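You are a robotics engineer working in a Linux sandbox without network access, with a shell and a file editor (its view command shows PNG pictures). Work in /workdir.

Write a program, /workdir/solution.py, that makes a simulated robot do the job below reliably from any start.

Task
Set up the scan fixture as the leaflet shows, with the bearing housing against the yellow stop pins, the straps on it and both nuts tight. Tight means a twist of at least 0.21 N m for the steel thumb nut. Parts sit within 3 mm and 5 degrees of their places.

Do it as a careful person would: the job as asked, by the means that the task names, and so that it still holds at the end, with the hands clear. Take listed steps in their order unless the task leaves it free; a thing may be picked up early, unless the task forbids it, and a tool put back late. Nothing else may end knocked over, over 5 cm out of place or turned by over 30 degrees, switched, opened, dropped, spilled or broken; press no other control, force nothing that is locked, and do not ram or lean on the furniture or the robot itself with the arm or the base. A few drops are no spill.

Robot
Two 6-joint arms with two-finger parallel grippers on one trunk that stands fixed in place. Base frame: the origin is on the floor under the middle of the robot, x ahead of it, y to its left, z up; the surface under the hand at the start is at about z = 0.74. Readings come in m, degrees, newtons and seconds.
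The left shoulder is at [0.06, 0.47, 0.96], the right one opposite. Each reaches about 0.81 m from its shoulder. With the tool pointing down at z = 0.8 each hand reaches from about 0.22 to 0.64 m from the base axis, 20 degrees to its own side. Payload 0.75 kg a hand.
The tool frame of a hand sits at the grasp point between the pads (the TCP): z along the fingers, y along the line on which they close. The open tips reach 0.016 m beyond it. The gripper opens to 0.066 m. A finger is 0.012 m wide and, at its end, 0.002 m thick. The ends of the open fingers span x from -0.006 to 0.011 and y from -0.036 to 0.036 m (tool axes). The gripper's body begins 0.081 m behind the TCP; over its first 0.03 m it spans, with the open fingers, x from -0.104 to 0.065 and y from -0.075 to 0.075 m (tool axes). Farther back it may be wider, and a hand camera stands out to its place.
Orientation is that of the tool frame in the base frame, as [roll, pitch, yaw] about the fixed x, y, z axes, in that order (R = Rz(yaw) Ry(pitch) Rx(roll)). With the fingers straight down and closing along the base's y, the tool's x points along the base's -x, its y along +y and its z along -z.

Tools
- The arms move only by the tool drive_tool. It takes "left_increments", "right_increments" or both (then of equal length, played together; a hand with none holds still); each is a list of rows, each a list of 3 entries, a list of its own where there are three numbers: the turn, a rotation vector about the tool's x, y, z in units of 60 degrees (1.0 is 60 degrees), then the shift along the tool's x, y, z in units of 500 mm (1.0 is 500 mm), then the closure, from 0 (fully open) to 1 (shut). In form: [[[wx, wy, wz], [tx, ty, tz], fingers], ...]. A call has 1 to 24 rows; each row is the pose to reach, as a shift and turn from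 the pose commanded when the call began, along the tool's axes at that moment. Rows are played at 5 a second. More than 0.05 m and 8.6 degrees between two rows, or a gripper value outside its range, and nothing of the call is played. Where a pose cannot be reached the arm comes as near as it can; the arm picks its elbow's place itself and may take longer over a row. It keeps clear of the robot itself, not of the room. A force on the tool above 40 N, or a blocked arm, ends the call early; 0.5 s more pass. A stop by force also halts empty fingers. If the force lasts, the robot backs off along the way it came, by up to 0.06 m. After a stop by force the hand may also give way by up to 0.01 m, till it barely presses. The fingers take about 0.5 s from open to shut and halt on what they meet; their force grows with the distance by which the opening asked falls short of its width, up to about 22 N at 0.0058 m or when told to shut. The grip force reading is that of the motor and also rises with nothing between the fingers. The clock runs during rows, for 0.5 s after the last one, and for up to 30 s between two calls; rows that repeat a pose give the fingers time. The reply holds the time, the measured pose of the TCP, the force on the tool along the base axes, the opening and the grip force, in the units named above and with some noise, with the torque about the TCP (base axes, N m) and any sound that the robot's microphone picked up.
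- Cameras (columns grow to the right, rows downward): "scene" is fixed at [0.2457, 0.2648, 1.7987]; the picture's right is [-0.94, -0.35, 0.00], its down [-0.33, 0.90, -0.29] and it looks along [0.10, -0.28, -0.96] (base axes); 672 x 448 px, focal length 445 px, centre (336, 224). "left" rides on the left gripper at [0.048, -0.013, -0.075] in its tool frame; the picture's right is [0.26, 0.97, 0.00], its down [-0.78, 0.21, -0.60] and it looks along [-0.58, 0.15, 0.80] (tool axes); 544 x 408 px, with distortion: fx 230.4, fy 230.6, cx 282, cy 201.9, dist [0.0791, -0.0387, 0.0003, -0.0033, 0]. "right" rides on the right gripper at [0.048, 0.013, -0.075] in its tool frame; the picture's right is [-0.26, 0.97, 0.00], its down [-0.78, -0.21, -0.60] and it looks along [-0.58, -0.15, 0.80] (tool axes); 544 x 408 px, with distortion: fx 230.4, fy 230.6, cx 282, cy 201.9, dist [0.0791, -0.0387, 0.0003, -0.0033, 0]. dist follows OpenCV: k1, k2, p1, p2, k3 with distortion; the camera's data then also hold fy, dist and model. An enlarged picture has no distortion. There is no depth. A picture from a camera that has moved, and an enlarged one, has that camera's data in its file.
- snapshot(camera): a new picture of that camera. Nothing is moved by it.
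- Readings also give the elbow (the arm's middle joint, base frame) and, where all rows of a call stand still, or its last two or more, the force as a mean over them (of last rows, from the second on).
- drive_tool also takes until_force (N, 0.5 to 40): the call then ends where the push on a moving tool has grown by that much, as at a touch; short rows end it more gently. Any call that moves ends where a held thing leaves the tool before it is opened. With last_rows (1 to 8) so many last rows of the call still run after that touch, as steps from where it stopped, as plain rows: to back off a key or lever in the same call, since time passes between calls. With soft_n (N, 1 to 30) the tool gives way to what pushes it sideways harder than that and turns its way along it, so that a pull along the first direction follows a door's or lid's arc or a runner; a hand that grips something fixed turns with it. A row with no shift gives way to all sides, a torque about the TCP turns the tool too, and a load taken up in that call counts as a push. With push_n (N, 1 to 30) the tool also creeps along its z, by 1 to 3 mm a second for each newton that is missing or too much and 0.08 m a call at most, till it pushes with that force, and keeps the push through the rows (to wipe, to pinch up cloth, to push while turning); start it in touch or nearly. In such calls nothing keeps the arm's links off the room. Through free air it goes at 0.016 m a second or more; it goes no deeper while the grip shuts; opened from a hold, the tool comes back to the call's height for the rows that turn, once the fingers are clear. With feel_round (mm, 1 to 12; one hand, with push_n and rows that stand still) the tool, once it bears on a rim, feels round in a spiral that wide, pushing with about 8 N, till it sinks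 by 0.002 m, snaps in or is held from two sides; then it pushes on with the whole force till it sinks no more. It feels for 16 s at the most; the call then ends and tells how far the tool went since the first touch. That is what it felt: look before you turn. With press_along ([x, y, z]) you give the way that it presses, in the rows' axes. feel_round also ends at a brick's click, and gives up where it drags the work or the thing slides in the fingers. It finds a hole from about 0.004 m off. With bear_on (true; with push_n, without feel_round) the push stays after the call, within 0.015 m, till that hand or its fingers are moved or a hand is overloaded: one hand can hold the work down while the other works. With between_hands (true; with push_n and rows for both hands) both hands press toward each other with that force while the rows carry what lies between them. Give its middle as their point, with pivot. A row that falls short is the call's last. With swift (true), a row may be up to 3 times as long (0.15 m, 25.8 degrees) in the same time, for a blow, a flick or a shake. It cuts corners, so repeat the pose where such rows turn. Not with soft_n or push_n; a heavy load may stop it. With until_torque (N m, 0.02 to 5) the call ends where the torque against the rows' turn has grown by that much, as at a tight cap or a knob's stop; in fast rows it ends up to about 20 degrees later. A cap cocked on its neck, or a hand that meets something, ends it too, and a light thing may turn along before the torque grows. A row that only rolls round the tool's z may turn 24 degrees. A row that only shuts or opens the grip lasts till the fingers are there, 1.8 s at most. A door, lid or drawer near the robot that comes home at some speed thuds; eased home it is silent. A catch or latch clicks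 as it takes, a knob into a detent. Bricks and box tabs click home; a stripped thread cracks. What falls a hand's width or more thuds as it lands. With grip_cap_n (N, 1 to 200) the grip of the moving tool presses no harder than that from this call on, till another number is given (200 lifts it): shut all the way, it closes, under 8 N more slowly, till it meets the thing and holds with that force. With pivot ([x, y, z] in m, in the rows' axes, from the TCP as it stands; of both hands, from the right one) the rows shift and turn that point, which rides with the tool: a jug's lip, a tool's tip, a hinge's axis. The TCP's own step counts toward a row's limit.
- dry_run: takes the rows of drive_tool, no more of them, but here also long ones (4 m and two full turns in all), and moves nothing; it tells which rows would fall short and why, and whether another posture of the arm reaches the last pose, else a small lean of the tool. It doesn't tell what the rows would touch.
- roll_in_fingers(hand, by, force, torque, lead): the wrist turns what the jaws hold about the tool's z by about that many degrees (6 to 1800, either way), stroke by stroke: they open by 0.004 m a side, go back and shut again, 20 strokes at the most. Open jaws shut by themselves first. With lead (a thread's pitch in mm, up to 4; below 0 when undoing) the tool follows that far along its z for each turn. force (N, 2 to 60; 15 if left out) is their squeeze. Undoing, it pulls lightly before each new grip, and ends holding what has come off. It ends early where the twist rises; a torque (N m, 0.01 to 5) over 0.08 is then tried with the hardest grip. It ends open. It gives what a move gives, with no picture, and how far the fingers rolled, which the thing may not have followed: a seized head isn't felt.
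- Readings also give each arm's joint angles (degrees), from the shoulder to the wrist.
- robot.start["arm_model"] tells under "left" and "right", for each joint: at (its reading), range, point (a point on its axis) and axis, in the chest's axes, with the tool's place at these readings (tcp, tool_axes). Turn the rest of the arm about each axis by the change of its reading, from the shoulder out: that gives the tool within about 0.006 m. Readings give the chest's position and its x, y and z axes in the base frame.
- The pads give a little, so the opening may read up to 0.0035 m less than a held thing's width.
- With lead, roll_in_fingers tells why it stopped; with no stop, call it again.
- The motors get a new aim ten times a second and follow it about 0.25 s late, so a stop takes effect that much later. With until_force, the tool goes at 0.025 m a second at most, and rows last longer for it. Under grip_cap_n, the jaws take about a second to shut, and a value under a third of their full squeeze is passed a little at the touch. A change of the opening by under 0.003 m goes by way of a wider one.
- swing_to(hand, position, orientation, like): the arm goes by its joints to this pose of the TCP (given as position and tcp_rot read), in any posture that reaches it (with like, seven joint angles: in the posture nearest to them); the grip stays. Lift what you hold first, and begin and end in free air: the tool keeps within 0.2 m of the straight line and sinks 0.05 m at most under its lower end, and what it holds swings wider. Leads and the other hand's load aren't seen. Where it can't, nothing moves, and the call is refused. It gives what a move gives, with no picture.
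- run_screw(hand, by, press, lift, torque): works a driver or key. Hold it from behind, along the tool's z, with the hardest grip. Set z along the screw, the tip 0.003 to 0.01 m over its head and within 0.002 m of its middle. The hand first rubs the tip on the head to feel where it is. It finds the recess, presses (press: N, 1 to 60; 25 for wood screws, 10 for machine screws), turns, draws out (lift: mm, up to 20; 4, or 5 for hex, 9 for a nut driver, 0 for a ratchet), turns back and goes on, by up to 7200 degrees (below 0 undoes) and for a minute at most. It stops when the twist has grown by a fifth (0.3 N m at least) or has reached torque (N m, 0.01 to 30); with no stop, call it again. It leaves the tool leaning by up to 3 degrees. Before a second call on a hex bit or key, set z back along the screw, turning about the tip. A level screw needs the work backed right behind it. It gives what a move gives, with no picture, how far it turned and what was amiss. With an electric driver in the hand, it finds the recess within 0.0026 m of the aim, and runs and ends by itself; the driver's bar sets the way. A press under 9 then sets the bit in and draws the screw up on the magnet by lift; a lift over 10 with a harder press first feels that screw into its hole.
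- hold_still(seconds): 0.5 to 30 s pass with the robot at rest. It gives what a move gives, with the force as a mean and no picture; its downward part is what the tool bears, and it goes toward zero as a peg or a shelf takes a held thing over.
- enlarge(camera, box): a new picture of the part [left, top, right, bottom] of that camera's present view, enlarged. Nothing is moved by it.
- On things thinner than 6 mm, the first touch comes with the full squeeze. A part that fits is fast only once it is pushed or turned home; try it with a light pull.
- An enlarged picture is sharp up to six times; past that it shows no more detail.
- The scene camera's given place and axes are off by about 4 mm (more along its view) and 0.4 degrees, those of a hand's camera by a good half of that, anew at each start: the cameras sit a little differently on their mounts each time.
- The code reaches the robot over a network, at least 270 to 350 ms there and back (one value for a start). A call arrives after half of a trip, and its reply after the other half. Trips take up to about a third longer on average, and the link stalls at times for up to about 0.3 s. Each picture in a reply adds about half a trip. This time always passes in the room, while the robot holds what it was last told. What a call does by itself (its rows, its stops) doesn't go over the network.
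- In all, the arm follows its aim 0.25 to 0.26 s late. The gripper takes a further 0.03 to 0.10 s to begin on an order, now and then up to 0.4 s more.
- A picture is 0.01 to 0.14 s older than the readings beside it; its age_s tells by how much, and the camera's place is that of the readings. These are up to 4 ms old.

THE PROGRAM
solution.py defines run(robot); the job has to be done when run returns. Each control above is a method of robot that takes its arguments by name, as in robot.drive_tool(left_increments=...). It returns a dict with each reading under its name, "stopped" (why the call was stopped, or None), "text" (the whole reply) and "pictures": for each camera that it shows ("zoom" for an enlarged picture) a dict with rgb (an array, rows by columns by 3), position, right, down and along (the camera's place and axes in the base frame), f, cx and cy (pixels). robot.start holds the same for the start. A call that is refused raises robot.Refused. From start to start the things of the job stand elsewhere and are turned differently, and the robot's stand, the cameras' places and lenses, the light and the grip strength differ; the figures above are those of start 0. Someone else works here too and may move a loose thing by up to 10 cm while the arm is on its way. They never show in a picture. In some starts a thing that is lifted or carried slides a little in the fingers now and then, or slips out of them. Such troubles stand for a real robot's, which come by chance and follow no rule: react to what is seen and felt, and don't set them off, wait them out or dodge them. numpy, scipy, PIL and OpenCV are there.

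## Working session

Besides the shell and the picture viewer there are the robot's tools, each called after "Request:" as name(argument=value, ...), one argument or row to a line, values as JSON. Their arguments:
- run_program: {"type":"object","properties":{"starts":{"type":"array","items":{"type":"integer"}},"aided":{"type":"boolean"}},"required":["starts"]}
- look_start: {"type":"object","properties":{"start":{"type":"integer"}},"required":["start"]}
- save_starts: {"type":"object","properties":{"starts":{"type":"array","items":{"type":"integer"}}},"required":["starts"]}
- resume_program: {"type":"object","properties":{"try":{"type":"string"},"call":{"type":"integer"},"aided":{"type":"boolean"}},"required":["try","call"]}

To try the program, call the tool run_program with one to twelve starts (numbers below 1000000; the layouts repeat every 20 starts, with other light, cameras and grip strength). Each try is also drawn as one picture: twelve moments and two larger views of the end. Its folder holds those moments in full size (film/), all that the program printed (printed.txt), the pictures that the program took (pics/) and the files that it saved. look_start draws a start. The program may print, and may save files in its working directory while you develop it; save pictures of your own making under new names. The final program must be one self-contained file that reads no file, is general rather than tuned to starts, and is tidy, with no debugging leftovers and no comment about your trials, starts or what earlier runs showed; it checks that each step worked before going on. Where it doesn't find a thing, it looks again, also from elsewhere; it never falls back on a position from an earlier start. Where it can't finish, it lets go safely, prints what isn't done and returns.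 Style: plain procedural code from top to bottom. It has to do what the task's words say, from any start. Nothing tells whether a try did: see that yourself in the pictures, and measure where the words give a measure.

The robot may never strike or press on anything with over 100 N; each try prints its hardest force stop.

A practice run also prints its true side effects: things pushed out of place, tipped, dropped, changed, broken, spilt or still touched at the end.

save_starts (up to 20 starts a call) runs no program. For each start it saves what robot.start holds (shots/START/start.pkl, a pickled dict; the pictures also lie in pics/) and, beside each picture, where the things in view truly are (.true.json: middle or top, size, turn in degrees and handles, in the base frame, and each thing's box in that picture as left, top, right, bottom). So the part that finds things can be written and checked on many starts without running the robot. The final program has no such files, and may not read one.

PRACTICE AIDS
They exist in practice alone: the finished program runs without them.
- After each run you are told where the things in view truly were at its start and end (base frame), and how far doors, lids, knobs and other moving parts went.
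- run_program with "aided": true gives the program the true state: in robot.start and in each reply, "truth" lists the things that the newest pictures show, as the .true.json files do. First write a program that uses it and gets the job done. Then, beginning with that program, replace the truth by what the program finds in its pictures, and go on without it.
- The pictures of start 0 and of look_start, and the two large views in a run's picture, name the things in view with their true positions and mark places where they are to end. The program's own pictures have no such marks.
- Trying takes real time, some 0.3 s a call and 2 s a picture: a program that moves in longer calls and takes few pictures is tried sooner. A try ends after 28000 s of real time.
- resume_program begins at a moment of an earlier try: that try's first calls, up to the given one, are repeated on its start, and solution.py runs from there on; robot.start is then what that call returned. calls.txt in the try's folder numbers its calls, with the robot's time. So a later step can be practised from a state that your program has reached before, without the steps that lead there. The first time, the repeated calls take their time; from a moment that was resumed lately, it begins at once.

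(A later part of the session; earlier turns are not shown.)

```bash
cd /workdir; cat dev/core.py
```

```text
"""Sets up scan fixture 4 (bearing housing) as its leaflet shows.

All places are in the world frame: the base frame, shifted so that the middle of the hole plate lies at PLATE.
Each hand camera is calibrated against the plate, which gives the true pose of the hand from the joint readings.
"""
import functools
import itertools

import cv2
import numpy as np
from scipy.optimize import least_squares
from scipy.spatial.transform import Rotation

# ---------------------------------------------------------------- the robot

SIDE = {'left': 1.0, 'right': -1.0}
OTHER = {'left': 'right', 'right': 'left'}
UPPER_ARM = np.array([0.05955, 0.0, 0.3])
FOREARM = 0.3
HAND = 0.1997
REACH = 0.81
FULL_OPENING = 0.066
UP = np.array([0.0, 0.0, 1.0])
SOFTNESS = np.radians([0.2, 0.145, 0.17, 0.5, 0.78, 3.0])

# Arm errors: joint zeros, base shift, base tilt, camera shift, camera turn, link lengths, give under gravity.
ERROR_PRIOR = np.r_[np.radians([1, 1, 1, 3, 3, 4]), [0.01] * 3, [0.002] * 2, [0.004] * 3, [0.004] * 3,
                    [0.002] * 2, np.radians([0.03, 0.1, 0.3, 0.3])]

S = {}


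class Trouble(Exception):
    """A step did not work."""


class Dropped(Trouble):
    """The part has left the fingers."""


class Stuck(Trouble):
    """The part cannot be seated as it is held."""


def rot(vector):
    return cv2.Rodrigues(np.asarray(vector, float))[0]


def rotvec(matrix):
    return Rotation.from_matrix(matrix).as_rotvec()


def about_y(angle):
    c, s = np.cos(angle), np.sin(angle)
    return np.array([[c, 0, s], [0, 1, 0], [-s, 0, c]])


def about_z(angle):
    c, s = np.cos(angle), np.sin(angle)
    return np.array([[c, -s, 0], [s, c, 0], [0, 0, 1]])


def unit(vector):
    return vector / (np.linalg.norm(vector, axis=-1, keepdims=True) + 1e-12)


def wrap(angle, period=2 * np.pi):
    return (angle + period / 2) % period - period / 2


def shoulder(hand):
    return np.array([0.06, 0.47 * SIDE[hand], 0.96])


def bearing(hand, point):
    return np.arctan2(point[1] - shoulder(hand)[1], point[0] - shoulder(hand)[0])


def tool_axes(heading, lean):
    """Fingers down, then leaning towards the heading; the jaws close level and across it."""
    return about_z(heading) @ about_y(np.pi - lean)


def chain(hand, q, longer=(0.0, 0.0)):
    """Tool place, tool axes, and a point on and the direction of each joint axis."""
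    m = -SIDE[hand]
    r1 = about_z(m * q[0])
    r2 = r1 @ about_y(q[1])
    r3 = r2 @ about_y(q[2])
    r5 = r3 @ about_z(m * q[3]) @ about_y(q[4])
    r6 = r5 @ about_z(m * q[5])
    top = shoulder(hand)
    elbow = top + r2 @ UPPER_ARM + r2[:, 2] * longer[0]
    wrist = elbow + r3[:, 2] * (FOREARM + longer[1])
    points = np.array([top, top, elbow, wrist, wrist, wrist])
    axes = np.array([m * UP, r2[:, 1], r3[:, 1], m * r3[:, 2], r5[:, 1], m * r6[:, 2]])
    return wrist + r6[:, 2] * HAND, r6, points, axes


def nominal_joints(hand, place, axes, longer=(0.0, 0.0)):
    m = -SIDE[hand]
    w = place - axes[:, 2] * HAND - shoulder(hand)
    heading = np.arctan2(w[1], w[0])
    upper, lower = np.linalg.norm(UPPER_ARM + UP * longer[0]), FOREARM + longer[1]
    crank = np.arctan2(UPPER_ARM[0], UPPER_ARM[2] + longer[0])
    bend = np.arccos(np.clip((w @ w - upper ** 2 - lower ** 2) / (2 * upper * lower), -1, 0.999))
    lift = np.arctan2(np.hypot(w[0], w[1]), w[2]) - np.arctan2(lower * np.sin(bend), upper + lower * np.cos(bend))
    wrist = (about_z(heading) @ about_y(lift + bend)).T @ axes
    return np.array([m * heading, lift - crank, bend + crank, m * np.arctan2(wrist[1, 2], wrist[0, 2]),
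                     np.arccos(np.clip(wrist[2, 2], -1, 1)), m * np.arctan2(wrist[2, 1], -wrist[2, 0])])


def gravity_torques(hand, q):
    place, axes, points, joint_axes = chain(hand, q)
    masses = np.array([0.8, 0.85, 0.85, S[hand]['load']])
    centres = np.array([(points[0] + points[2]) / 2, (points[2] + points[3]) / 2,
                        points[3] + axes @ [-0.015, 0, 0.085], place + axes[:, 2] * 0.008])
    carried = masses * (np.array([1, 2, 5, 5]) >= np.arange(6)[:, None])
    moment = carried @ centres - carried.sum(1)[:, None] * points
    return 9.81 * (moment[:, 0] * joint_axes[:, 1] - moment[:, 1] * joint_axes[:, 0])


def camera_pose(hand, q, errors=None, torques=None):
    """True pose of the hand camera at these joint readings."""
    e = S[hand]['errors'] if errors is None else errors
    torques = gravity_torques(hand, q) if torques is None else torques
    place, axes = chain(hand, q + e[:6] + np.r_[0, e[19:23], 0] * torques, e[17:19])[:2]
    tilt = rot([e[9], e[10], 0])
    mount = S[hand]['seen_mount']
    place = place + axes @ (mount[0] + e[11:14]) - shoulder(hand)
    return shoulder(hand) + e[6:9] + tilt @ place, tilt @ axes @ rot(e[14:17]) @ mount[1]


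def tool_pose(hand, q=None):
    """True pose of the tool at these joint readings, or as it stands."""
    place, axes = camera_pose(hand, S[hand]['q'] if q is None else q)
    seen = S[hand]['seen_mount']
    axes = axes @ seen[1].T
    return place - axes @ seen[0], axes


def joints_for(hand, place, axes):
    """The joint readings at which the tool truly has this pose."""
    e, offset = S[hand]['errors'], S[hand]['seen_mount'][0]
    tilt = rot([e[9], e[10], 0])
    place = shoulder(hand) + (place + axes @ offset - shoulder(hand) - e[6:9]) @ tilt
    axes = tilt.T @ axes @ rot(-e[14:17])
    q = nominal_joints(hand, place - axes @ (offset + e[11:14]), axes, e[17:19]) - e[:6]
    return q - np.r_[0, e[19:23], 0] * gravity_torques(hand, q)


def strain(q):
    """How near the arm is to the end of its reach: 0 is at ease, 1 the most that it can work at."""
    return max((np.degrees(q[1]) - 58) / 11.5, (42 - np.degrees(q[2])) / 18, 0)


def in_range(q):
    """The joint angles, with the elbow bent as much more as the shoulder's limit and the arm's length need."""
    more = max(2 * (q[1] - np.radians(69.5)), np.radians(22) - q[2], 0)
    return q + more * np.array([0, -0.5, 1, 0, -0.5 * np.cos(q[3]), 0])


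def take_readings(reply):
    """Joint angles, sharpened with the finer reading of the tool's pose."""
    S['reply'] = reply
    for hand in SIDE:
        q = np.radians(np.delete(reply[hand + '_joint angles'], 2))
        place, axes, points, joint_axes = chain(hand, q)
        read_axes = Rotation.from_euler('xyz', reply[hand + '_tcp_rot'], degrees=True).as_matrix()
        weight = np.repeat([10.0, 1.0], 3)
        jacobian = np.hstack([np.cross(joint_axes, place - points), joint_axes]).T * weight[:, None]
        miss = np.r_[reply[hand + '_position'] - place, rotvec(read_axes @ axes.T)] * weight
        S[hand]['q'] = q + np.linalg.solve(jacobian.T @ jacobian + np.eye(6), jacobian.T @ miss)
        S[hand]['opening'] = reply[hand + '_opening']


# ---------------------------------------------------------------- moving

def droop(hand, q):
    """How far each joint hangs from its aim, and how much more it trails because of friction."""
    g = gravity_torques(hand, q)
    hang = np.radians([0, 0.1, -0.09, 0, -0.1, 0]) + SOFTNESS * g
    drag = np.radians([0.27, 0, 0, 0.08, 0.02, 0.25] + np.array([0, 0.098, 0.1, 0.3, 0.3, 0]) * np.abs(g))
    return hang + S[hand]['bias'], drag


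def in_steps(hand, last, aim):
    """Joint aims from one to the next, so close together that each step fits a row."""
    (place, axes), (new_place, new_axes) = chain(hand, last)[:2], chain(hand, aim)[:2]
    most_turn = np.radians(20 if np.array_equal(aim[:5], last[:5]) else 8)
    size = max(np.linalg.norm(new_place - place) / 0.045, np.linalg.norm(rotvec(new_axes @ axes.T)) / most_turn,
               np.abs(aim - last).max() / np.radians(30))
    if size <= 1:
        return [aim]
    return [q for pair in itertools.pairwise(np.linspace(last, aim, int(size) + 2)) for q in in_steps(hand, *pair)]


def send(hand, aims, closure=None, **options):
    """Plays joint aims as rows, in as many calls as they need. Returns why it was stopped, if it was."""
    arm = S[hand]
    if closure is not None:
        arm['closure'] = float(np.clip(closure, 0, 1))
    joints = [arm['aim']]
    for aim in aims:
        joints += in_steps(hand, joints[-1], in_range(aim))
    poses = [chain(hand, q)[:2] for q in joints]
    for first in range(0, len(poses) - 1, 24):
        place, axes = poses[first]
        rows = [np.round([np.degrees(rotvec(axes.T @ r)) / 60, axes.T @ (p - place) / 0.5], 7).tolist() + [arm['closure']]
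                for p, r in poses[first + 1:first + 25]]
        reply = S['robot'].drive_tool(**{hand + '_increments': rows}, **options)
        take_readings(reply)
        arm['aim'] = joints[first + len(rows)]
        trace_call(hand)
        if reply['stopped']:
            trace('stopped', hand, reply['stopped'])
            arm['aim'], arm['synced'] = arm['q'] - droop(hand, arm['q'])[0], False
        if arm['held'] and (arm['opening'] < 0.006 or 'left the tool' in (reply['stopped'] or '')):
            raise Dropped('the %s slipped out of the fingers' % arm['held']['kind'])
        if reply['stopped']:
            return reply['stopped']
    return None


def follow(hand, path, closure=None, rest=1, learn=0.0, force=None, **options):
    """Leads the joints along a path of readings, aiming past their droop and friction.

    It ends with the friction slack, or pressing with the given force."""
    aims, last, push = [], S[hand]['q'], np.zeros(6)
    for q in path:
        hang, drag = droop(hand, q)
        push = np.clip(push + (q - last) / np.radians(0.12), -1, 1)
        aims.append(q - hang + push * drag)
        last = q
    if force is None:
        aims += [aims[-1]] * rest + [q - hang + 0.4 * push * drag]
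    else:
        place, _, points, axes = chain(hand, q)
        aims += [aims[-1] + SOFTNESS * (np.cross(axes, place - points) @ force) * share for share in (0.3, 0.6, 1, 1)]
    stopped = send(hand, aims, closure, **options)
    if learn and not stopped:
        S[hand]['bias'] = np.clip(S[hand]['bias'] + learn * np.clip(S[hand]['q'] - q, -0.01, 0.01), -0.012, 0.012)
        S[hand]['synced'] &= (np.abs(S[hand]['bias']) < 0.012).sum() > 3
    return stopped


def heading_of(axes):
    return np.arctan2(-axes[0, 1], axes[1, 1])


def upright(place, yaw=0.0):
    return np.array(place, float), about_z(yaw)


def yaw_of(pose):
    return np.arctan2(pose[1][1, 0], pose[1][0, 0])


def stands(pose):
    return bool(pose[1][2, 2] > 0.97)


def raised(pose, height):
    return pose[0] + UP * height, pose[1]


def with_bent_wrist(hand, place, axes):
    """Joint readings for a pose, with the fingers turned down as far as it takes to keep the wrist from straightening."""
    for tilt in np.arange(0, 0.6, 0.02):
        q = joints_for(hand, place, rot(about_z(bearing(hand, place))[:, 1] * tilt) @ axes)
        if q[4] > 0.28 and abs(q[3]) < 2.6:
            break
    return q


def line(hand, start, end, step=0.03):
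    """Joint readings along the straight way between two true poses."""
    headings = [bearing(hand, place) + wrap(heading_of(axes) - bearing(hand, place)) for place, axes in (start, end)]
    first, last = about_z(-headings[0]) @ start[1], about_z(-headings[1]) @ end[1]
    tilt, swing = rotvec(first.T @ last), headings[1] - headings[0]
    count = int(max(np.linalg.norm(end[0] - start[0]) / step, np.linalg.norm([*tilt, swing]) / np.radians(7))) + 1
    poses = [(start[0] + (end[0] - start[0]) * share, about_z(headings[0] + swing * share) @ first @ rot(tilt * share))
             for share in np.arange(1, count + 1) / count]
    return [with_bent_wrist(hand, *pose) for pose in poses]


def way(hand, *legs):
    """Joint readings along straight legs from where the tool is; each leg is a pose and a step length."""
    path, last = [], tool_pose(hand)
    for pose, step in legs:
        path += line(hand, last, pose, step)
        last = pose
    return path


def move(hand, pose, step=0.02, **options):
    return follow(hand, way(hand, (pose, step)), **options)


def synchronise(hand):
    """Makes the arm's aim known again; the hand must be in free air."""
    arm = S[hand]
    if arm['synced']:
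        return
    arm['bias'] = arm['bias'] / 2
    aim = in_range(arm['q'] - droop(hand, arm['q'])[0])
    place, axes = chain(hand, aim)[:2]
    try:
        take_readings(S['robot'].swing_to(hand=hand, position=place.tolist(),
                                          orientation=Rotation.from_matrix(axes).as_euler('xyz', degrees=True).tolist()))
    except S['robot'].Refused as refusal:
        trace('swing refused', refusal)
        return
    arm['aim'], arm['synced'] = aim, True


def set_opening(hand, width, **options):
    send(hand, [S[hand]['aim']] * 2, 1 - width / FULL_OPENING, **options)


def begin(robot):
    S.clear()
    S.update(robot=robot, things=[], blocks=[], rack_holes=[], doubted=np.zeros(3), lost_at=PLATE, lost=False)
    for hand in SIDE:
        S[hand] = dict(errors=np.zeros(len(ERROR_PRIOR)), bias=np.zeros(6), closure=0.0, synced=False, views=[],
                       load=0.0, held=None, home=False)
    take_readings(robot.start)
    for hand, arm in ((hand, S[hand]) for hand in SIDE):
        place, axes = chain(hand, arm['q'])[:2]
        camera = given_pose(robot.start['pictures'][hand])
        arm['mount'] = arm['seen_mount'] = (axes.T @ (camera[0] - place), axes.T @ camera[1])
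        arm['aim'] = arm['q'] - droop(hand, arm['q'])[0]
        arm['lens'] = {key: value for key, value in robot.start['pictures'][hand].items() if key != 'rgb'}
```

```bash
cd /workdir; cat dev/plate.py dev/shapes.py
```

```text
# ---------------------------------------------------------------- pictures

HAND_PICTURE = np.array([544.0, 408.0])


def given_pose(picture):
    u, _, v = np.linalg.svd(np.stack([picture['right'], picture['down'], picture['along']], 1))
    return np.array(picture['position'], float), u @ v


def project(picture, points, pose=None):
    place, axes = picture['pose'] if pose is None else pose
    local = (points - place) @ axes
    depth = np.maximum(local[..., 2], 1e-3)
    x, y = local[..., 0] / depth, local[..., 1] / depth
    if picture.get('dist') is not None:
        k1, k2, p1, p2, k3 = picture['dist']
        r2 = np.minimum(x * x + y * y, 2.6)
        grow = 1 + r2 * (k1 + r2 * (k2 + r2 * k3))
        x, y = (x * grow + 2 * p1 * x * y + p2 * (r2 + 2 * x * x), y * grow + 2 * p2 * x * y + p1 * (r2 + 2 * y * y))
    return np.stack([picture['cx'] - 0.5 + picture['f'] * x,
                     picture['cy'] - 0.5 + picture.get('fy', picture['f']) * y], -1)


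def sample(image, pixels, outside=np.nan):
    """Values of a float image at an array of pixels."""
    grid = np.clip(pixels.reshape(-1, pixels.shape[-2], 2), -9, 9000).astype(np.float32)
    values = cv2.remap(image, grid[..., 0], grid[..., 1], cv2.INTER_LINEAR,
                       borderMode=cv2.BORDER_CONSTANT, borderValue=(outside,) * 4)
    return values.reshape(pixels.shape[:-1] + image.shape[2:])


def level_grid(centre, half, step):
    """Points of a level plane round a centre."""
    x, y = np.meshgrid(np.arange(-half[0], half[0], step), np.arange(-half[1], half[1], step), indexing='ij')
    return centre + np.stack([x, y, 0 * x], -1)


def photograph(camera, box=None):
    robot = S['robot']
    reply = robot.snapshot(camera=camera) if box is None else robot.enlarge(camera=camera, box=box)
    picture = dict(reply['pictures'][camera if box is None else 'zoom'], camera=camera)
    picture['pose'] = given_pose(picture)
    if camera in SIDE:
        arm = S[camera]
        axes = picture['pose'][1] @ arm['mount'][1].T
        picture['q'] = nominal_joints(camera, picture['pose'][0] - axes @ arm['mount'][0], axes)
        picture['pose'] = camera_pose(camera, picture['q'])
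        picture['opening'] = arm['opening']
        if arm['held']:
            arm['held']['pose'] = held_pose(camera)
    trace_picture(picture, reply)
    return prepared(picture)


def close_up(hand, points, margin):
    """An enlarged picture round these points."""
    pose = camera_pose(hand, S[hand]['q'])
    pixels = project(S[hand]['lens'], points[:, None] + np.vstack([np.eye(3), -np.eye(3)]) * margin, pose).reshape(-1, 2)
    size = HAND_PICTURE
    half = size / 2 * np.clip((np.ptp(pixels, axis=0) / size).max(), 1 / 6, 0.8)
    middle = np.clip((pixels.min(0) + pixels.max(0)) / 2, half, size - half)
    return photograph(hand, [*(middle - half).tolist(), *(middle + half).tolist()])


def prepared(picture):
    picture['image'] = cv2.GaussianBlur(picture['rgb'].astype(np.float32), (0, 0), 0.7)
    picture['bright'] = np.percentile(picture['image'].mean(2), 90)
    picture['edges'] = np.sqrt(picture['image'] + 4)
    picture['fingers'] = mask_fingers(picture) if picture['camera'] in SIDE else np.zeros(picture['rgb'].shape[:2], bool)
    if picture['camera'] not in SIDE or not S[picture['camera']]['held']:
        picture['edges'][picture['fingers']] = np.nan
    return picture


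# ---------------------------------------------------------------- the plate

TABLE = 0.74
RACK = 0.761
PLATE = np.array([0.56, 0.0, 0.756])
PITCH = 0.04
RINGS = {(-2, 3): 'white', (2, 3): 'white', (-2, -3): 'white', (2, -3): 'white', (2, 1): 'yellow', (2, -1): 'yellow',
         (1, 2): 'yellow', (1, 0): 'red', (-1, 1): 'red', (-1, -1): 'red'}
GRID = [(row, column) for row in range(-2, 3) for column in range(-3, 4)]
HOLES = PLATE + PITCH * np.c_[GRID, np.zeros(len(GRID))]
HOLE_MARKS = np.array([RINGS.get(cell, 'plain') for cell in GRID])
HOLE_RADIUS, RING_INNER, RING_OUTER = 0.0043, 0.0096, 0.0129


def circle(count):
    angles = np.linspace(0, 2 * np.pi, count, endpoint=False)
    return np.stack([np.cos(angles), np.sin(angles), 0 * angles], 1)


def disc(half, radius):
    y, x = np.mgrid[-half:half + 1, -half:half + 1]
    return np.clip(radius + 0.5 - np.hypot(x, y), 0, 1).astype(np.float32)


def shifted(pose, change):
    return pose[0] + change[:3], rot(change[3:6]) @ pose[1]


def plate_marks(picture):
    """Rings and holes that the picture shows, as places in the plate's plane and their kinds."""
    grid = level_grid(PLATE, (0.17, 0.21), 0.001)
    top = sample(picture['image'], project(picture, grid), 0)
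    light = np.log(top.max(2) + 12)
    band = disc(16, 12.3) - disc(16, 10.2) > 0.5
    places, kinds = [], []
    for template, least in ((disc(16, 13) - disc(16, 9.5) - 0.6 * disc(16, 4.3), 0.55), (-disc(9, 4.3), 0.7)):
        size = len(template)
        match = cv2.matchTemplate(light, template, cv2.TM_CCOEFF_NORMED)
        for i, j in np.argwhere((match > least) & (match >= cv2.dilate(match, np.ones((15, 15))))):
            place = grid[i + size // 2, j + size // 2]
            if light[i:i + size, j:j + size].std() < 0.05 or any(np.linalg.norm(place - p) < 0.012 for p in places):
                continue
            kind = 'plain'
            if size == len(band):
                red, green, blue = np.median(top[i:i + size, j:j + size][band], 0) + 1
                kind = 'white' if blue > 0.7 * red else 'yellow' if green > 0.55 * red else 'red'
            places.append(place)
            kinds.append(kind)
    return np.array(places), np.array(kinds)


def match_plate(picture):
    """A rough camera pose from the plate's marks, for a camera that may be off by several degrees."""
    places, kinds = plate_marks(picture)
    if len(places) < 5:
        return None
    eye = picture['pose'][0]
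    rays = unit(places - eye)
    unlike = np.where((kinds[:, None] == HOLE_MARKS) | (kinds[:, None] == 'plain'), 0, 1)
    weight = np.where(kinds == 'plain', 1, 2.5)

    def landing(change):
        way, start = rays @ rot(change[3:]).T, eye + change[:3]
        return start + way * ((PLATE[2] - start[2]) / np.minimum(way[:, 2], -0.02))[:, None]

    def gaps(change):
        return np.linalg.norm(landing(change)[:, None] - HOLES, axis=2) + unlike

    def merit(change, width):
        return weight @ np.exp(-(gaps(change).min(1) / width) ** 2)

    tries = []
    for i, j in np.argwhere((kinds[:, None] == HOLE_MARKS) & (kinds[:, None] != 'plain')):
        towards = unit(HOLES[j] - eye)
        swing = np.cross(rays[i], towards)
        if np.linalg.norm(swing) > 0.25:
            continue
        change = max((np.r_[0, 0, 0, rotvec(rot(towards * roll) @ rot(swing))]
                      for roll in np.radians(np.arange(-10.5, 11, 1.5))), key=lambda c: merit(c, 0.008))
        for limit in (0.012, 0.008, 0.004):
            gap = gaps(change)
            near, partner = gap.min(1) < limit, HOLES[gap.argmin(1)]
            change = least_squares(
                lambda c: np.r_[(landing(c) - partner)[near, :2].ravel() / 0.001, c[:3] / 0.01, c[3:] / 0.08],
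                change, loss='soft_l1', max_nfev=8).x
        tries.append((merit(change, 0.003), change))
    best = max(tries, key=lambda t: t[0], default=(0, None))
    return shifted(picture['pose'], best[1]) if best[0] > 8 else None


def fit_plate(picture, pose):
    """Fits the camera pose to the edges of the rings and holes. Returns the pose and its root information."""
    around = circle(24)
    rims = [(hole, kind) for hole, mark in zip(HOLES, HOLE_MARKS) for kind in range(1 if mark == 'plain' else 3)]
    kind = np.repeat([k for _, k in rims], len(around))
    outward = np.tile(around, (len(rims), 1))
    centres = np.repeat([hole for hole, _ in rims], len(around), 0)
    radius = np.array([HOLE_RADIUS, RING_INNER, RING_OUTER])
    sign = np.array([1, 1, -1])[kind]
    light = np.where(picture['fingers'], np.nan, picture['image'].max(2))
    open_to_view = ~np.any([blocked(centres + outward * (radius[kind][:, None] + margin), pose[0], S['things'])
                            for margin in (-0.0015, 0.0015)], 0)
    steps = np.linspace(-1, 1, 17)
    change = np.zeros(9)

    def rim_pixels(c, push=0.0):
        return project(picture, centres + outward * (radius + c[6:])[kind][:, None] + push, shifted(pose, c))

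    for reach in (0.002, 0.0012, 0.001):
        pixels = rim_pixels(change)
        normal = unit(rim_pixels(change, np.cross(UP, outward) * 1e-4) - pixels)[:, ::-1] * [1, -1]
        span = (normal * (rim_pixels(change, outward * reach) - pixels)).sum(1)
        across = normal * (np.sign(span) * np.maximum(np.abs(span), 1.5))[:, None]
        profile = sample(light, pixels[:, None] + across[:, None] * steps[:, None])
        slope = np.nan_to_num((profile[:, 2:] - profile[:, :-2]) * sign[:, None])
        contrast = np.nan_to_num(sign * (profile[:, -2:].mean(1) - profile[:, :2].mean(1)) / (profile.mean(1) + 10))
        good = (slope.argmax(1) % 14 > 0) & (contrast > 0.2) & open_to_view
        if good.sum() < 60:
            return None
        peak = np.maximum(slope - 0.5 * slope.max(1, keepdims=True), 0) + 1e-9
        edges = pixels + across * (peak @ steps[1:-1] / peak.sum(1))[:, None]
        fit = least_squares(
            lambda c: np.r_[((rim_pixels(c) - edges) * normal).sum(1)[good], c[:3] / 0.02, c[3:6] / 0.05, c[6:] / 0.002],
            change, loss='cauchy', f_scale=0.3, x_scale=np.repeat([0.001, 0.01, 0.001], 3), max_nfev=12)
        change = fit.x
    if (np.abs(fit.fun) < 0.5).sum() < max(80, 0.5 * good.sum()):
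        return None
    spread = np.linalg.inv(fit.jac.T @ fit.jac)[:6, :6] * 0.5 ** 2 + np.diag(np.repeat([0.0002, 0.0005], 3) ** 2)
    return shifted(pose, change), np.linalg.cholesky(np.linalg.inv(spread)).T


def pose_gap(first, second):
    return np.r_[first[0] - second[0], cv2.Rodrigues(first[1] @ second[1].T)[0].ravel()]


def learn_from_plate(picture, rough=False):
    """Adds a hand picture of the plate to the arm's calibration, and gives the picture its measured pose."""
    hand, arm = picture['camera'], S[picture['camera']]
    start = match_plate(picture) if rough else picture['pose']
    fit = fit_plate(picture, start) if start else None
    if fit is None:
        return False
    if not rough: trace('plate', hand, pose_gap(fit[0], picture['pose']) * np.repeat([1000, 57.3], 3))
    view = (picture['q'], gravity_torques(hand, picture['q'])) + fit
    arm['views'] = arm['views'][:6] + arm['views'][6:][-5:] + [view]

    def misses(errors):
        gaps = [weight @ pose_gap(camera_pose(hand, q, errors, torques), pose) for q, torques, pose, weight in arm['views']]
        return np.concatenate(gaps + [gaps[-1], errors / ERROR_PRIOR])

    arm['errors'] = least_squares(misses, arm['errors'], x_scale=ERROR_PRIOR, max_nfev=6).x
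    picture['pose'] = fit[0]
    return True



# ---------------------------------------------------------------- the shapes of the parts

def shape(outer, bore=(), marks=(), box=None):
    """A turned body from (radius, height) pairs in mm, over the face on which it sits, with a block (two corners)."""
    outer, bore, marks = (np.reshape(pairs, (-1, 2)) / 1000 for pairs in (outer, bore, marks))
    return dict(outer=outer, bore=bore, marks=marks, box=None if box is None else np.array(box) / 1000,
                radius=outer[:, 0].max(), foot=outer[0, 1], top=outer[-1, 1])


SHAPES = {
    'post': shape([(3, -11), (4, -10), (4, 0), (8, 0), (8, 22.7), (12, 22.7), (12, 36.8), (11, 37.9)],
                  marks=[(4, 37.9), (9, 37.9)]),
    'pin': shape([(3, -11), (4, -10), (4, 0), (7.6, 0), (7.6, 49.7), (5.7, 51.7)]),
    'standoff': shape([(3, -11), (4, -10), (4, 0), (8.95, 0), (8.95, 25.7)], [(4.25, 14), (4.25, 24.8), (5.3, 25.7)]),
    'sleeve': shape([(10.95, 0), (10.95, 43.8)], [(4.5, 0), (4.5, 43), (5.6, 43.8)]),
    'strap': shape([(12, 0), (12, 9.5)], [(4.55, 0), (4.55, 8.7), (5.6, 9.5)], box=[(8, -8.8, 0), (49.7, 8.8, 8.5)]),
    'housing': shape([(23, 5.3), (23, 39.5), (21.5, 41)], [(16, 0), (16, 41)], box=[(-72, -72, 0), (72, 72, 5.3)]),
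    'nut': shape([(8, 0), (8, 6.5), (13.4, 6.5), (13.4, 17.2)], [(4.7, 0), (4.7, 17.2)]),
    'button': shape([(3, -9), (4, -8), (4, 0), (8, 0), (8, 8.7), (5, 11.8)]),
    'stud': shape([(4, 0), (4, 68), (3, 69)]),
}

# A finger in mm, as (x from, x to, thickness, z) in the tool frame, and the blocks of the gripper's body.
FINGER = np.array([(-1.5, 8.5, 2.5, 16), (-6.5, 21, 13, -25), (-11, 31, 26, -52), (-8, 28, 40, -62), (-8, 28, 42, -81)])
FINGERTIP = np.array([(-3.6, 0, 1), (-1.1, 0, 16), (8.5, 0, 16), (8.5, 2.8, 16), (12.4, 6.6, 1)])
BODY = np.array([[(-30, -75, -111), (35, 75, -81)], [(35, -28, -111), (65, 28, -78)], [(-104, -30, -160), (-30, 30, -90)]])


def block(low, high, step):
    """Points that fill a block."""
    spans = [np.linspace(a, b, int(np.ceil(abs(b - a) / step)) + 1) for a, b in zip(low, high)]
    return np.stack(np.meshgrid(*spans), -1).reshape(-1, 3)


def finger_points(opening, margin=0.0):
    """Points of the finger on the tool's +y side, slice by slice from its tip."""
    slices = []
    for z in np.r_[16:-25:-4, -25:-82:-7]:
        low, high, thick = (np.interp(-z, -FINGER[:, 3], FINGER[:, k]) for k in range(3))
        slices.append(block((low - margin, -margin, z + margin), (high + margin, thick + margin, z + margin), 6 - z / 10))
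    return [points / 1000 + [0, opening / 2, 0] for points in slices]


def inside(form, points, skin=0.0002):
    """Which points, given in the shape's own frame, lie within it."""
    radius, height = np.hypot(points[..., 0], points[..., 1]), points[..., 2]
    within = radius < np.interp(height, *form['outer'].T[::-1], left=0, right=0) - skin
    if form['box'] is not None:
        within |= ((points > form['box'][0] + skin) & (points < form['box'][1] - skin)).all(-1)
    if len(form['bore']):
        within &= radius > np.interp(height, *form['bore'].T[::-1], left=0) + skin
    return within


def outline(form, eye):
    """Points on the edges and contours of a shape for an eye in its own frame, and the edges' directions there."""
    points, ways = [], []

    def stroke(start, end):
        count = int(np.clip(np.linalg.norm(end - start) / 0.0015, 1, 30))
        points.append(start + (end - start) * ((np.arange(count) + 0.5) / count)[:, None])
        ways.append(np.tile(unit(end - start), (count, 1)))

    for radius, height in np.vstack([form['outer'], form['bore'][1:], form['marks']]):
        around = circle(int(np.clip(radius * 4000, 12, 60)))
        points.append(around * radius + UP * height)
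        ways.append(np.cross(UP, around))
    for (low_radius, low), (high_radius, high) in zip(form['outer'], form['outer'][1:]):
        reach = low_radius + (high_radius - low_radius) * (eye[2] - low) / max(high - low, 1e-6)
        if high - low > 0.002 and abs(reach) < np.hypot(*eye[:2]):
            for sign in (-1, 1):
                out = about_z(np.arctan2(eye[1], eye[0]) + sign * np.arccos(reach / np.hypot(*eye[:2])))[:, 0]
                stroke(out * low_radius + UP * low, out * high_radius + UP * high)
    if form['box'] is not None:
        for corner in np.ndindex(2, 2, 2):
            for step in np.eye(3, dtype=int)[np.array(corner) == 0]:
                stroke(form['box'][corner, range(3)], form['box'][corner + step, range(3)])
    return np.vstack(points), np.vstack(ways)


@functools.cache
def body_points(kind):
    return outline(SHAPES[kind], UP)[0]


def body_of(part):
    return part['pose'][0] + body_points(part['kind']) @ part['pose'][1].T


def floor_under(kind, pose):
    """The height of what a part in this pose rests on."""
    return pose[0][2] + (0 if stands(pose) else (body_points(kind) @ pose[1][2]).min())


def sight_lines(points, eye):
    return points[:, None] + unit(eye - points)[:, None] * np.r_[0.0006, 0.001:0.09:0.0012][:, None]


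def behind_fingers(picture, points, gap):
    """Which points of a held part the fingers hide."""
    offset, axes = S[picture['camera']]['seen_mount']
    local = offset + (points - picture['pose'][0]) @ picture['pose'][1] @ axes.T
    x, y, z = np.moveaxis(sight_lines(local, offset) * 1000, -1, 0)
    low, high, thick = (np.interp(-z, -FINGER[:, 3], FINGER[:, k]) for k in range(3))
    outward = np.abs(y) - gap * 500
    return ((-60 < z) & (z < 17.5) & (low - 1 < x) & (x < high + 1) & (-0.7 < outward) & (outward < thick + 1)).any(1)


def blocked(points, eye, things):
    """Which points are hidden from the eye by these things."""
    rays = sight_lines(points, eye)
    hidden = np.zeros(len(points), bool)
    for thing in things:
        form, (place, axes) = SHAPES[thing['kind']], thing['pose']
        size = form['top'] + (form['radius'] if form['box'] is None else 0.1)
        near = np.linalg.norm(np.cross(place - points, unit(eye - points)), axis=1) < size
        hidden[near] |= inside(form, (rays[near] - place) @ axes).any(1)
    return hidden


def mask_fingers(picture):
    mask = np.zeros(picture['rgb'].shape[:2], np.uint8)
    slices = finger_points(picture['opening'], 1.2)
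    for side in (-1, 1):
        for pair in zip(slices, slices[1:]):
            pixels = project(picture, np.vstack(pair) * [1, side, 1], S[picture['camera']]['seen_mount'])
            cv2.fillConvexPoly(mask, cv2.convexHull(np.clip(pixels, -9000, 9000).astype(np.int32)), 1)
    return mask > 0


def find_fingers(picture):
    """Where the camera truly sits on the hand, from the outline of the dark fingertips, and how well that fits."""
    mount = S[picture['camera']]['mount']
    corners = FINGERTIP / 1000 + [0, picture['opening'] / 2, 0]
    starts, ways = corners[[0, 1, 3]], np.diff(corners, axis=0)[[0, 1, 3]]
    points = (starts + ways * np.linspace(0.08, 0.92, 12)[:, None, None]).reshape(-1, 3)
    points, ways = np.vstack([points, points * [1, -1, 1]]), np.vstack([ways] * 12 + [ways * [-1, 1, -1]] * 12)
    normals = unit(project(picture, points + ways * 0.01, mount) - project(picture, points, mount))[:, ::-1] * [1, -1]
    light = np.log(picture['image'].max(2) + 10)
    draws, shift = np.random.default_rng(0), np.zeros(3)
    for spread, width in ((0.01, 6), (0.003, 3), (0.0015, 1.5), (0.0007, 1), (0.0003, 1)):
        shifts = shift + draws.uniform(-spread, spread, (2000, 3))
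        pixels = project(picture, points + shifts[:, None], mount)
        step = np.nan_to_num(sample(light, pixels + normals * width) - sample(light, pixels - normals * width))
        merit = (step / (np.abs(step) + 0.5)).mean(1)
        shift = shifts[merit.argmax()]
    return merit.max(), (mount[0] - shift, mount[1])
```

```bash
cd /workdir; cat dev/find.py dev/fallen.py
```

```text
# ---------------------------------------------------------------- finding parts

EDGE_CONTRAST = 0.35


def seen_edges(picture, part, floor, others):
    """The part's edge points that the picture can show, their normals in it, and their number with nothing in the way."""
    place, axes = part['pose']
    eye = picture['pose'][0]
    points, ways = outline(SHAPES[part['kind']], (eye - place) @ axes)
    points, ways = place + points @ axes.T, ways @ axes.T
    facing = (points[:, 2] > floor - 0.0003) & ~blocked(points, eye, [part])
    if picture['camera'] in SIDE and S[picture['camera']]['held']:
        facing &= ~behind_fingers(picture, points, 2 * SHAPES[part['kind']]['radius'])
    keep = facing & ~blocked(points, eye, others)
    along = project(picture, points[keep] + ways[keep] * 1e-4) - project(picture, points[keep])
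    return points[keep], unit(along)[:, ::-1] * [1, -1], facing.sum()


def edge_steps(picture, pixels, normals, width):
    """How much the colour changes across each of these places."""
    change = sample(picture['edges'], pixels + normals * width) - sample(picture['edges'], pixels - normals * width)
    return np.linalg.norm(change, axis=-1)


def nearest_edges(picture, pixels, normals, reach):
    """How far along its normal each place is from an edge of the picture, whether it has one and whether it is seen."""
    steps = np.linspace(-reach, reach, 17)
    slope = edge_steps(picture, pixels[:, None] + normals[:, None] * steps[:, None], normals[:, None], 1.0)
    seen, slope = np.isfinite(slope).all(1), np.nan_to_num(slope)
    peaks = (slope[:, 1:-1] >= np.maximum(slope[:, :-2], slope[:, 2:])) * slope[:, 1:-1]
    best = (peaks * np.exp(-(steps[1:-1] / reach) ** 2)).argmax(1)
    before, at, after = (slope[np.arange(len(best)), best + k] for k in range(3))
    offset = steps[best + 1] + reach / 8 * np.clip(0.5 * (before - after) / (before - 2 * at + after - 1e-9), -1, 1)
    return offset, seen & (peaks.max(1) > EDGE_CONTRAST), seen


def locate(pictures, part, spread, floor, frame=np.eye(3), pivot=None, instead=None):
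    """Fits the part to the pictures, within a spread of shifts and turns along the frame's axes.

    Returns the part with its new pose and the share of its edges that were found ('match')."""
    spread, (place, axes) = np.array(spread, float), part['pose']
    pivot = place if pivot is None else pivot
    others = [thing for thing in S['things'] if thing is not part and thing is not instead]
    draws = np.random.default_rng(0)

    def moved(changes, points):
        turns = Rotation.from_rotvec(changes[:, 3:] @ frame.T).as_matrix()
        return pivot + (changes[:, :3] @ frame.T)[:, None] + (points - pivot) @ turns.transpose(0, 2, 1)

    def changed(change):
        return dict(part, pose=(moved(change[None], place[None])[0, 0], rot(frame @ change[3:]) @ axes))

    def views(change, changes):
        """For each picture: its pixels per metre, the edges' pixels under the changes, their normals and number."""
        found = changed(change)
        for picture in pictures:
            points, normals, count = seen_edges(picture, found, floor, others)
            if len(points) >= 20:
                points = place + (points - found['pose'][0]) @ rot(frame @ change[3:])
                scale = picture['f'] / np.linalg.norm(place - picture['pose'][0])
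                yield picture, scale, project(picture, moved(changes, points)), normals, count

    change = np.zeros(6)
    for share, width in ((1, 0.0013), (0.35, 0.0008), (0.12, 0.0005)):
        changes = change + draws.uniform(-1, 1, (800, 6)) * spread * share
        steps = [edge_steps(picture, pixels, normals, max(width * scale, 1.0))
                 for picture, scale, pixels, normals, _ in views(change, changes)]
        if not steps:
            return dict(part, match=0.0)
        steps = np.hstack(steps)
        merit = np.nan_to_num(steps / (steps + 1.5), nan=0.2).mean(1) - 0.01 * ((changes / spread) ** 2).sum(1)
        change = changes[merit.argmax()]
    for reach in (0.001, 0.0007, 0.0005, 0.0005):
        rows, expected = [], 0
        for picture, scale, pixels, normals, count in views(change, np.vstack([change, change + np.diag(spread) * 1e-3])):
            offset, good, seen = nearest_edges(picture, pixels[0], normals, max(reach * scale, 2.0))
            slopes = ((pixels[1:] - pixels[0]) * normals).sum(2).T * 1e3
            rows.append(np.c_[offset, slopes][good] / max(0.0002 * scale, 0.5))
            expected += max(seen.sum(), 0.6 * count)
        if not rows:
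            return dict(part, match=0.0)
        offset, slopes, step = np.vstack(rows)[:, 0], np.vstack(rows)[:, 1:], np.zeros(6)
        for _ in range(4):
            weight = 1 / (1 + (offset - slopes @ step) ** 2) / 9
            step = np.linalg.solve(slopes.T @ (slopes * weight[:, None]) + 4 * np.eye(6),
                                   slopes.T @ (offset * weight) - 4 * change / spread)
        change = change + step * spread
    return dict(changed(change), match=(np.abs(offset - slopes @ step) < 1.5).sum() / expected)


def colours(picture, part, inner, outer):
    """The colours of a ring on the part's top face."""
    place, axes = part['pose']
    ring = circle(16) * np.linspace(inner, outer, 3)[:, None, None] + UP * SHAPES[part['kind']]['top']
    values = sample(picture['image'], project(picture, place + ring.reshape(-1, 3) @ axes.T))
    return np.median(np.nan_to_num(values), 0) + 3


def green_bar(picture, pose):
    """How much of a strap's bar in this pose the picture shows as green."""
    face = block((0.015, -0.007, 0.0085), (0.047, 0.007, 0.0085), 0.004)
    red, green, _ = sample(picture['image'], project(picture, pose[0] + face @ pose[1].T), 0).T
    return np.mean(green > 1.2 * red + 3)


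def has_hue(kind, colour):
    red, green, blue = colour
    hues = {'standoff': red > 1.4 * green, 'pin': blue < 0.6 * green and green > 0.65 * red, 'strap': green > 1.2 * red}
    return hues.get(kind, colour.min() > 0.65 * colour.max())


def looks_right(picture, part):
    """Whether the top of a standing part has the colours of its kind."""
    kind = part['kind']
    inner, outer = {'post': (0.0052, 0.008), 'pin': (0, 0.006), 'button': (0, 0.004), 'standoff': (0.006, 0.008),
                    'housing': (0.018, 0.02)}.get(kind, (0.0065, 0.01))
    face, middle = colours(picture, part, inner, outer), colours(picture, part, 0, 0.0025)
    if kind == 'post':
        return middle.mean() > 1.3 * face.mean()
    marks = {'standoff': middle.max() < 0.8 * face[0], 'pin': True, 'strap': green_bar(picture, part['pose']) > 0.6,
             'sleeve': middle.mean() < face.mean() < 0.55 * picture['bright']}
    return has_hue(kind, face) and marks.get(kind, face.mean() > 0.3 * picture['bright'])


def round_tops(picture, kind, floor, middle):
    """Places near the middle where the picture shows circles like those on top of such a part."""
    form = SHAPES[kind]
    radii = [form['radius'], *form['marks'][:, 0], *form['bore'][:1, 0]] + [0.005] * (kind == 'button')
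    step = 0.0008
    grid = level_grid(np.r_[middle[:2], floor + form['top']], (0.22, 0.22), step)
    top = sample(picture['edges'], project(picture, grid))
    along, across = (np.nan_to_num(cv2.Sobel(top, -1, dx, 1 - dx, scale=0.25)) for dx in (0, 1))
    power = (along ** 2 + across ** 2).sum(2)
    twice = ((along ** 2 - across ** 2).sum(2) / (power + 0.7), (2 * along * across).sum(2) / (power + 0.7))
    half = int(form['radius'] / step) + 3
    x, y = np.mgrid[-half:half + 1, -half:half + 1]
    band = sum(np.exp(-(np.hypot(x, y) - radius / step) ** 2) / radius for radius in radii)
    score = sum(cv2.filter2D(field, -1, band / band.sum() * wave(2 * np.arctan2(y, x)))
                for field, wave in zip(twice, (np.cos, np.sin)))
    peaks = np.argwhere((score > 0.22) & (score >= cv2.dilate(score, np.ones((13, 13)))))
    return [np.r_[grid[i, j, :2], floor] for i, j in sorted(peaks, key=lambda p: -score[tuple(p)])[:25]]


def best_yaw(picture, kind, place):
    def merit(angle):
        points, normals, _ = seen_edges(picture, dict(kind=kind, pose=(place, about_z(angle))), place[2], [])
        steps = edge_steps(picture, project(picture, points), normals, 2.5)
        colour = green_bar(picture, upright(place, angle)) if kind == 'strap' else 0
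        return np.nan_to_num(steps / (steps + 1.5), nan=0.2).mean() + colour

    return max(np.radians(np.arange(0, 90, 2) if kind == 'housing' else np.arange(0, 360, 5)), key=merit)


def confirm(picture, part, reach, instead=None):
    """The part, fitted within reach of its supposed place at the same height, if the picture shows it there."""
    kind, pose = part['kind'], part['pose']
    turn = 1e-6 if SHAPES[kind]['box'] is None and stands(pose) else 0.12
    found = locate([picture], part, [reach, reach, 0.0005, 1e-6, 1e-6, turn], floor_under(kind, pose), instead=instead)
    return found if found['match'] > 0.5 and (not stands(pose) or looks_right(picture, found)) else None


def loose(kind):
    return [thing for thing in S['things'] if thing['kind'] == kind and thing['state'] == 'loose']


def forget(part):
    S['things'] = [thing for thing in S['things'] if thing is not part]


def missing(kind):
    return STOCK[kind] - sum(thing['kind'] == kind for thing in S['things'])


def take_stock(picture, kind, middle):
    """Notes the parts of this kind that stand in a rack or on the table in the picture."""
    floor = RACK if SHAPES[kind]['foot'] < 0 else TABLE
    for place in round_tops(picture, kind, floor, middle):
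        part = dict(kind=kind, pose=(place, np.eye(3)), state='loose', seen=S['reply']['t'])
        known = [thing for thing in S['things'] if np.linalg.norm((thing['pose'][0] - place)[:2]) < 0.015]
        same = next((thing for thing in known if thing['kind'] == kind and thing['state'] == 'loose'), None)
        if (known and not same) or place[0] > 0.8 or block_gaps(place[None] + UP * 0.002).min() < 0.001:
            continue
        if kind != 'strap' and not looks_right(picture, part):
            continue
        if kind == 'strap' and np.subtract(*colours(picture, part, 0.0065, 0.01)[:2]) > 0:
            continue
        if SHAPES[kind]['box'] is not None:
            part['pose'] = (place, about_z(best_yaw(picture, kind, place)))
        found = confirm(picture, part, 0.002, same)
        if found and same:
            same.update(found)
        elif found and (missing(kind) > 0 or found['match'] > 0.6):
            trace('found', kind, found['pose'][0] * 1000, round(found['match'], 2))
            S['things'].append(found)
            if missing(kind) < 0:
                forget(min(loose(kind), key=lambda thing: (thing['seen'], thing['match'])))


# ---------------------------------------------------------------- finding a part that has fallen

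def floor_at(points):
    """The height of the table, the plate, a rack or the housing's flange under each point."""
    flanges = [(place, axes, SHAPES['housing']['box'][1]) for thing in S['things'] if thing['kind'] == 'housing'
               for place, axes in [thing['pose']]]
    heights = np.full(points.shape[:-1], TABLE)
    for place, axes, half in S['blocks'] + flanges:
        over = (np.abs((points - place)[..., :2] @ axes[:2, :2]) < half[:2]).all(-1)
        heights[over] = np.maximum(heights[over], place[2] + half[2])
    return heights


def ways_to_lie(kind):
    """Axes in which such a part may come to rest, each with the depth to which it may sink into a hole."""
    if kind == 'housing':
        return [(about_z(yaw), 0) for yaw in np.radians(np.arange(0, 90, 4))]
    yaws = np.radians(np.arange(0, 360, 15))
    if kind == 'strap':
        return [(rot(UP * yaw) @ rot(tilt), 0) for yaw in yaws for tilt in ((0, 0, 0), (0, 0.4, 0), (0, -0.4, 0), (1.57, 0, 0))]
    ways = [(about_z(yaw) @ about_y(tilt), 0) for yaw in yaws for tilt in np.radians([30, 62, 88, 118])]
    return ways + [(np.eye(3), 0), (np.eye(3), -SHAPES[kind]['foot']), (about_y(np.pi), 0)]


def hide_known(picture):
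    """Takes the edges of the things whose places are known out of the picture."""
    known = np.zeros(picture['rgb'].shape[:2], np.uint8)
    for thing in S['things']:
        if thing['kind'] != 'housing':
            body = body_of(thing)
            pixels = project(picture, body[body[:, 2] > floor_under(thing['kind'], thing['pose']) - 0.001])
            cv2.fillConvexPoly(known, cv2.convexHull(np.clip(pixels, -9000, 9000).astype(np.int32)), 1)
    return dict(picture, edges=np.where(cv2.dilate(known, np.ones((7, 7)))[..., None], np.nan, picture['edges']))


def likely_poses(pictures, kind, middle, half, step):
    """For each way to lie, how well the part's outline falls on edges round the middle, where best, and in which pose."""
    places = level_grid(middle, (half, half), step).reshape(-1, 3)
    guesses = []
    for axes, depth in ways_to_lie(kind):
        body = body_points(kind) @ axes.T
        support = body[np.argsort(body[:, 2], kind='stable')[:len(body) // 2:len(body) // 30]]
        origins = places - body.mean(0)
        origins[:, 2] = (floor_at(origins[:, None] + support) - support[:, 2]).max(1) - depth
        model, merit = np.r_[np.median(origins, 0)], np.zeros(len(places))
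        for picture in pictures:
            points, normals, _ = seen_edges(picture, dict(kind=kind, pose=(model, axes)), model[2] + support[0, 2] + depth, [])
            few, scale = slice(None, None, len(points) // 50 + 1), picture['f'] / np.linalg.norm(model - picture['pose'][0])
            steps = edge_steps(picture, project(picture, origins[:, None] + points[few] - model), normals[few], 0.6 * step * scale)
            merit += np.nan_to_num(steps / (steps + 1.5), nan=0.2).mean(1)
        for _ in range(3):
            best = merit.argmax()
            guesses.append((merit[best], places[best], (origins[best], axes)))
            merit[np.linalg.norm(places - places[best], axis=1) < 0.02] = 0
    return sorted(guesses, key=lambda guess: -guess[0])


def misfit(part):
    """How far the part in its pose would float over, or sink into, what is under it; a peg may be in a hole."""
    body = body_of(part)
    heights = body[:, 2] - floor_at(body)
    return max(heights.min(), -np.percentile(heights[body_points(part['kind'])[:, 2] >= 0], 10))


def body_colour(pictures, part):
    form, (place, axes) = SHAPES[part['kind']], part['pose']
    points = circle(8) * 0.65 * form['radius'] + UP * form['top'] * np.linspace(0.2, 1, 5)[:, None, None]
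    values = [sample(picture['image'], project(picture, place + points.reshape(-1, 3) @ axes.T), 0) for picture in pictures]
    return np.median(np.vstack(values), 0) + 3


def find_fallen(pictures, kind, middle, half):
    """The best fit of a part of this kind in any pose round the middle."""
    pictures = [hide_known(picture) for picture in pictures]
    spots, fits = [], []
    for _, spot, _ in likely_poses(pictures, kind, middle, half, 0.003):
        if len(spots) < 4 and all(np.linalg.norm(spot - other) > 0.012 for other in spots):
            spots.append(spot)
    for spot in spots:
        for _, _, pose in likely_poses(pictures, kind, spot, 0.01, 0.0012)[:6]:
            part = dict(kind=kind, pose=pose, state='loose', seen=S['reply']['t'], fallen=True)
            for share in (1, 0.4):
                floor, pivot = floor_at(body_of(part)).min(), body_of(part).mean(0)
                part = locate(pictures, part, np.repeat([0.003, 0.3], 3) * share, floor, pivot=pivot)
            doubt = 50 * max(misfit(part) - 0.002, 0) + 0.25 * (not has_hue(kind, body_colour(pictures, part)))
            fits.append(dict(part, match=part['match'] - doubt))
    return max(fits, key=lambda fit: fit['match'])
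```

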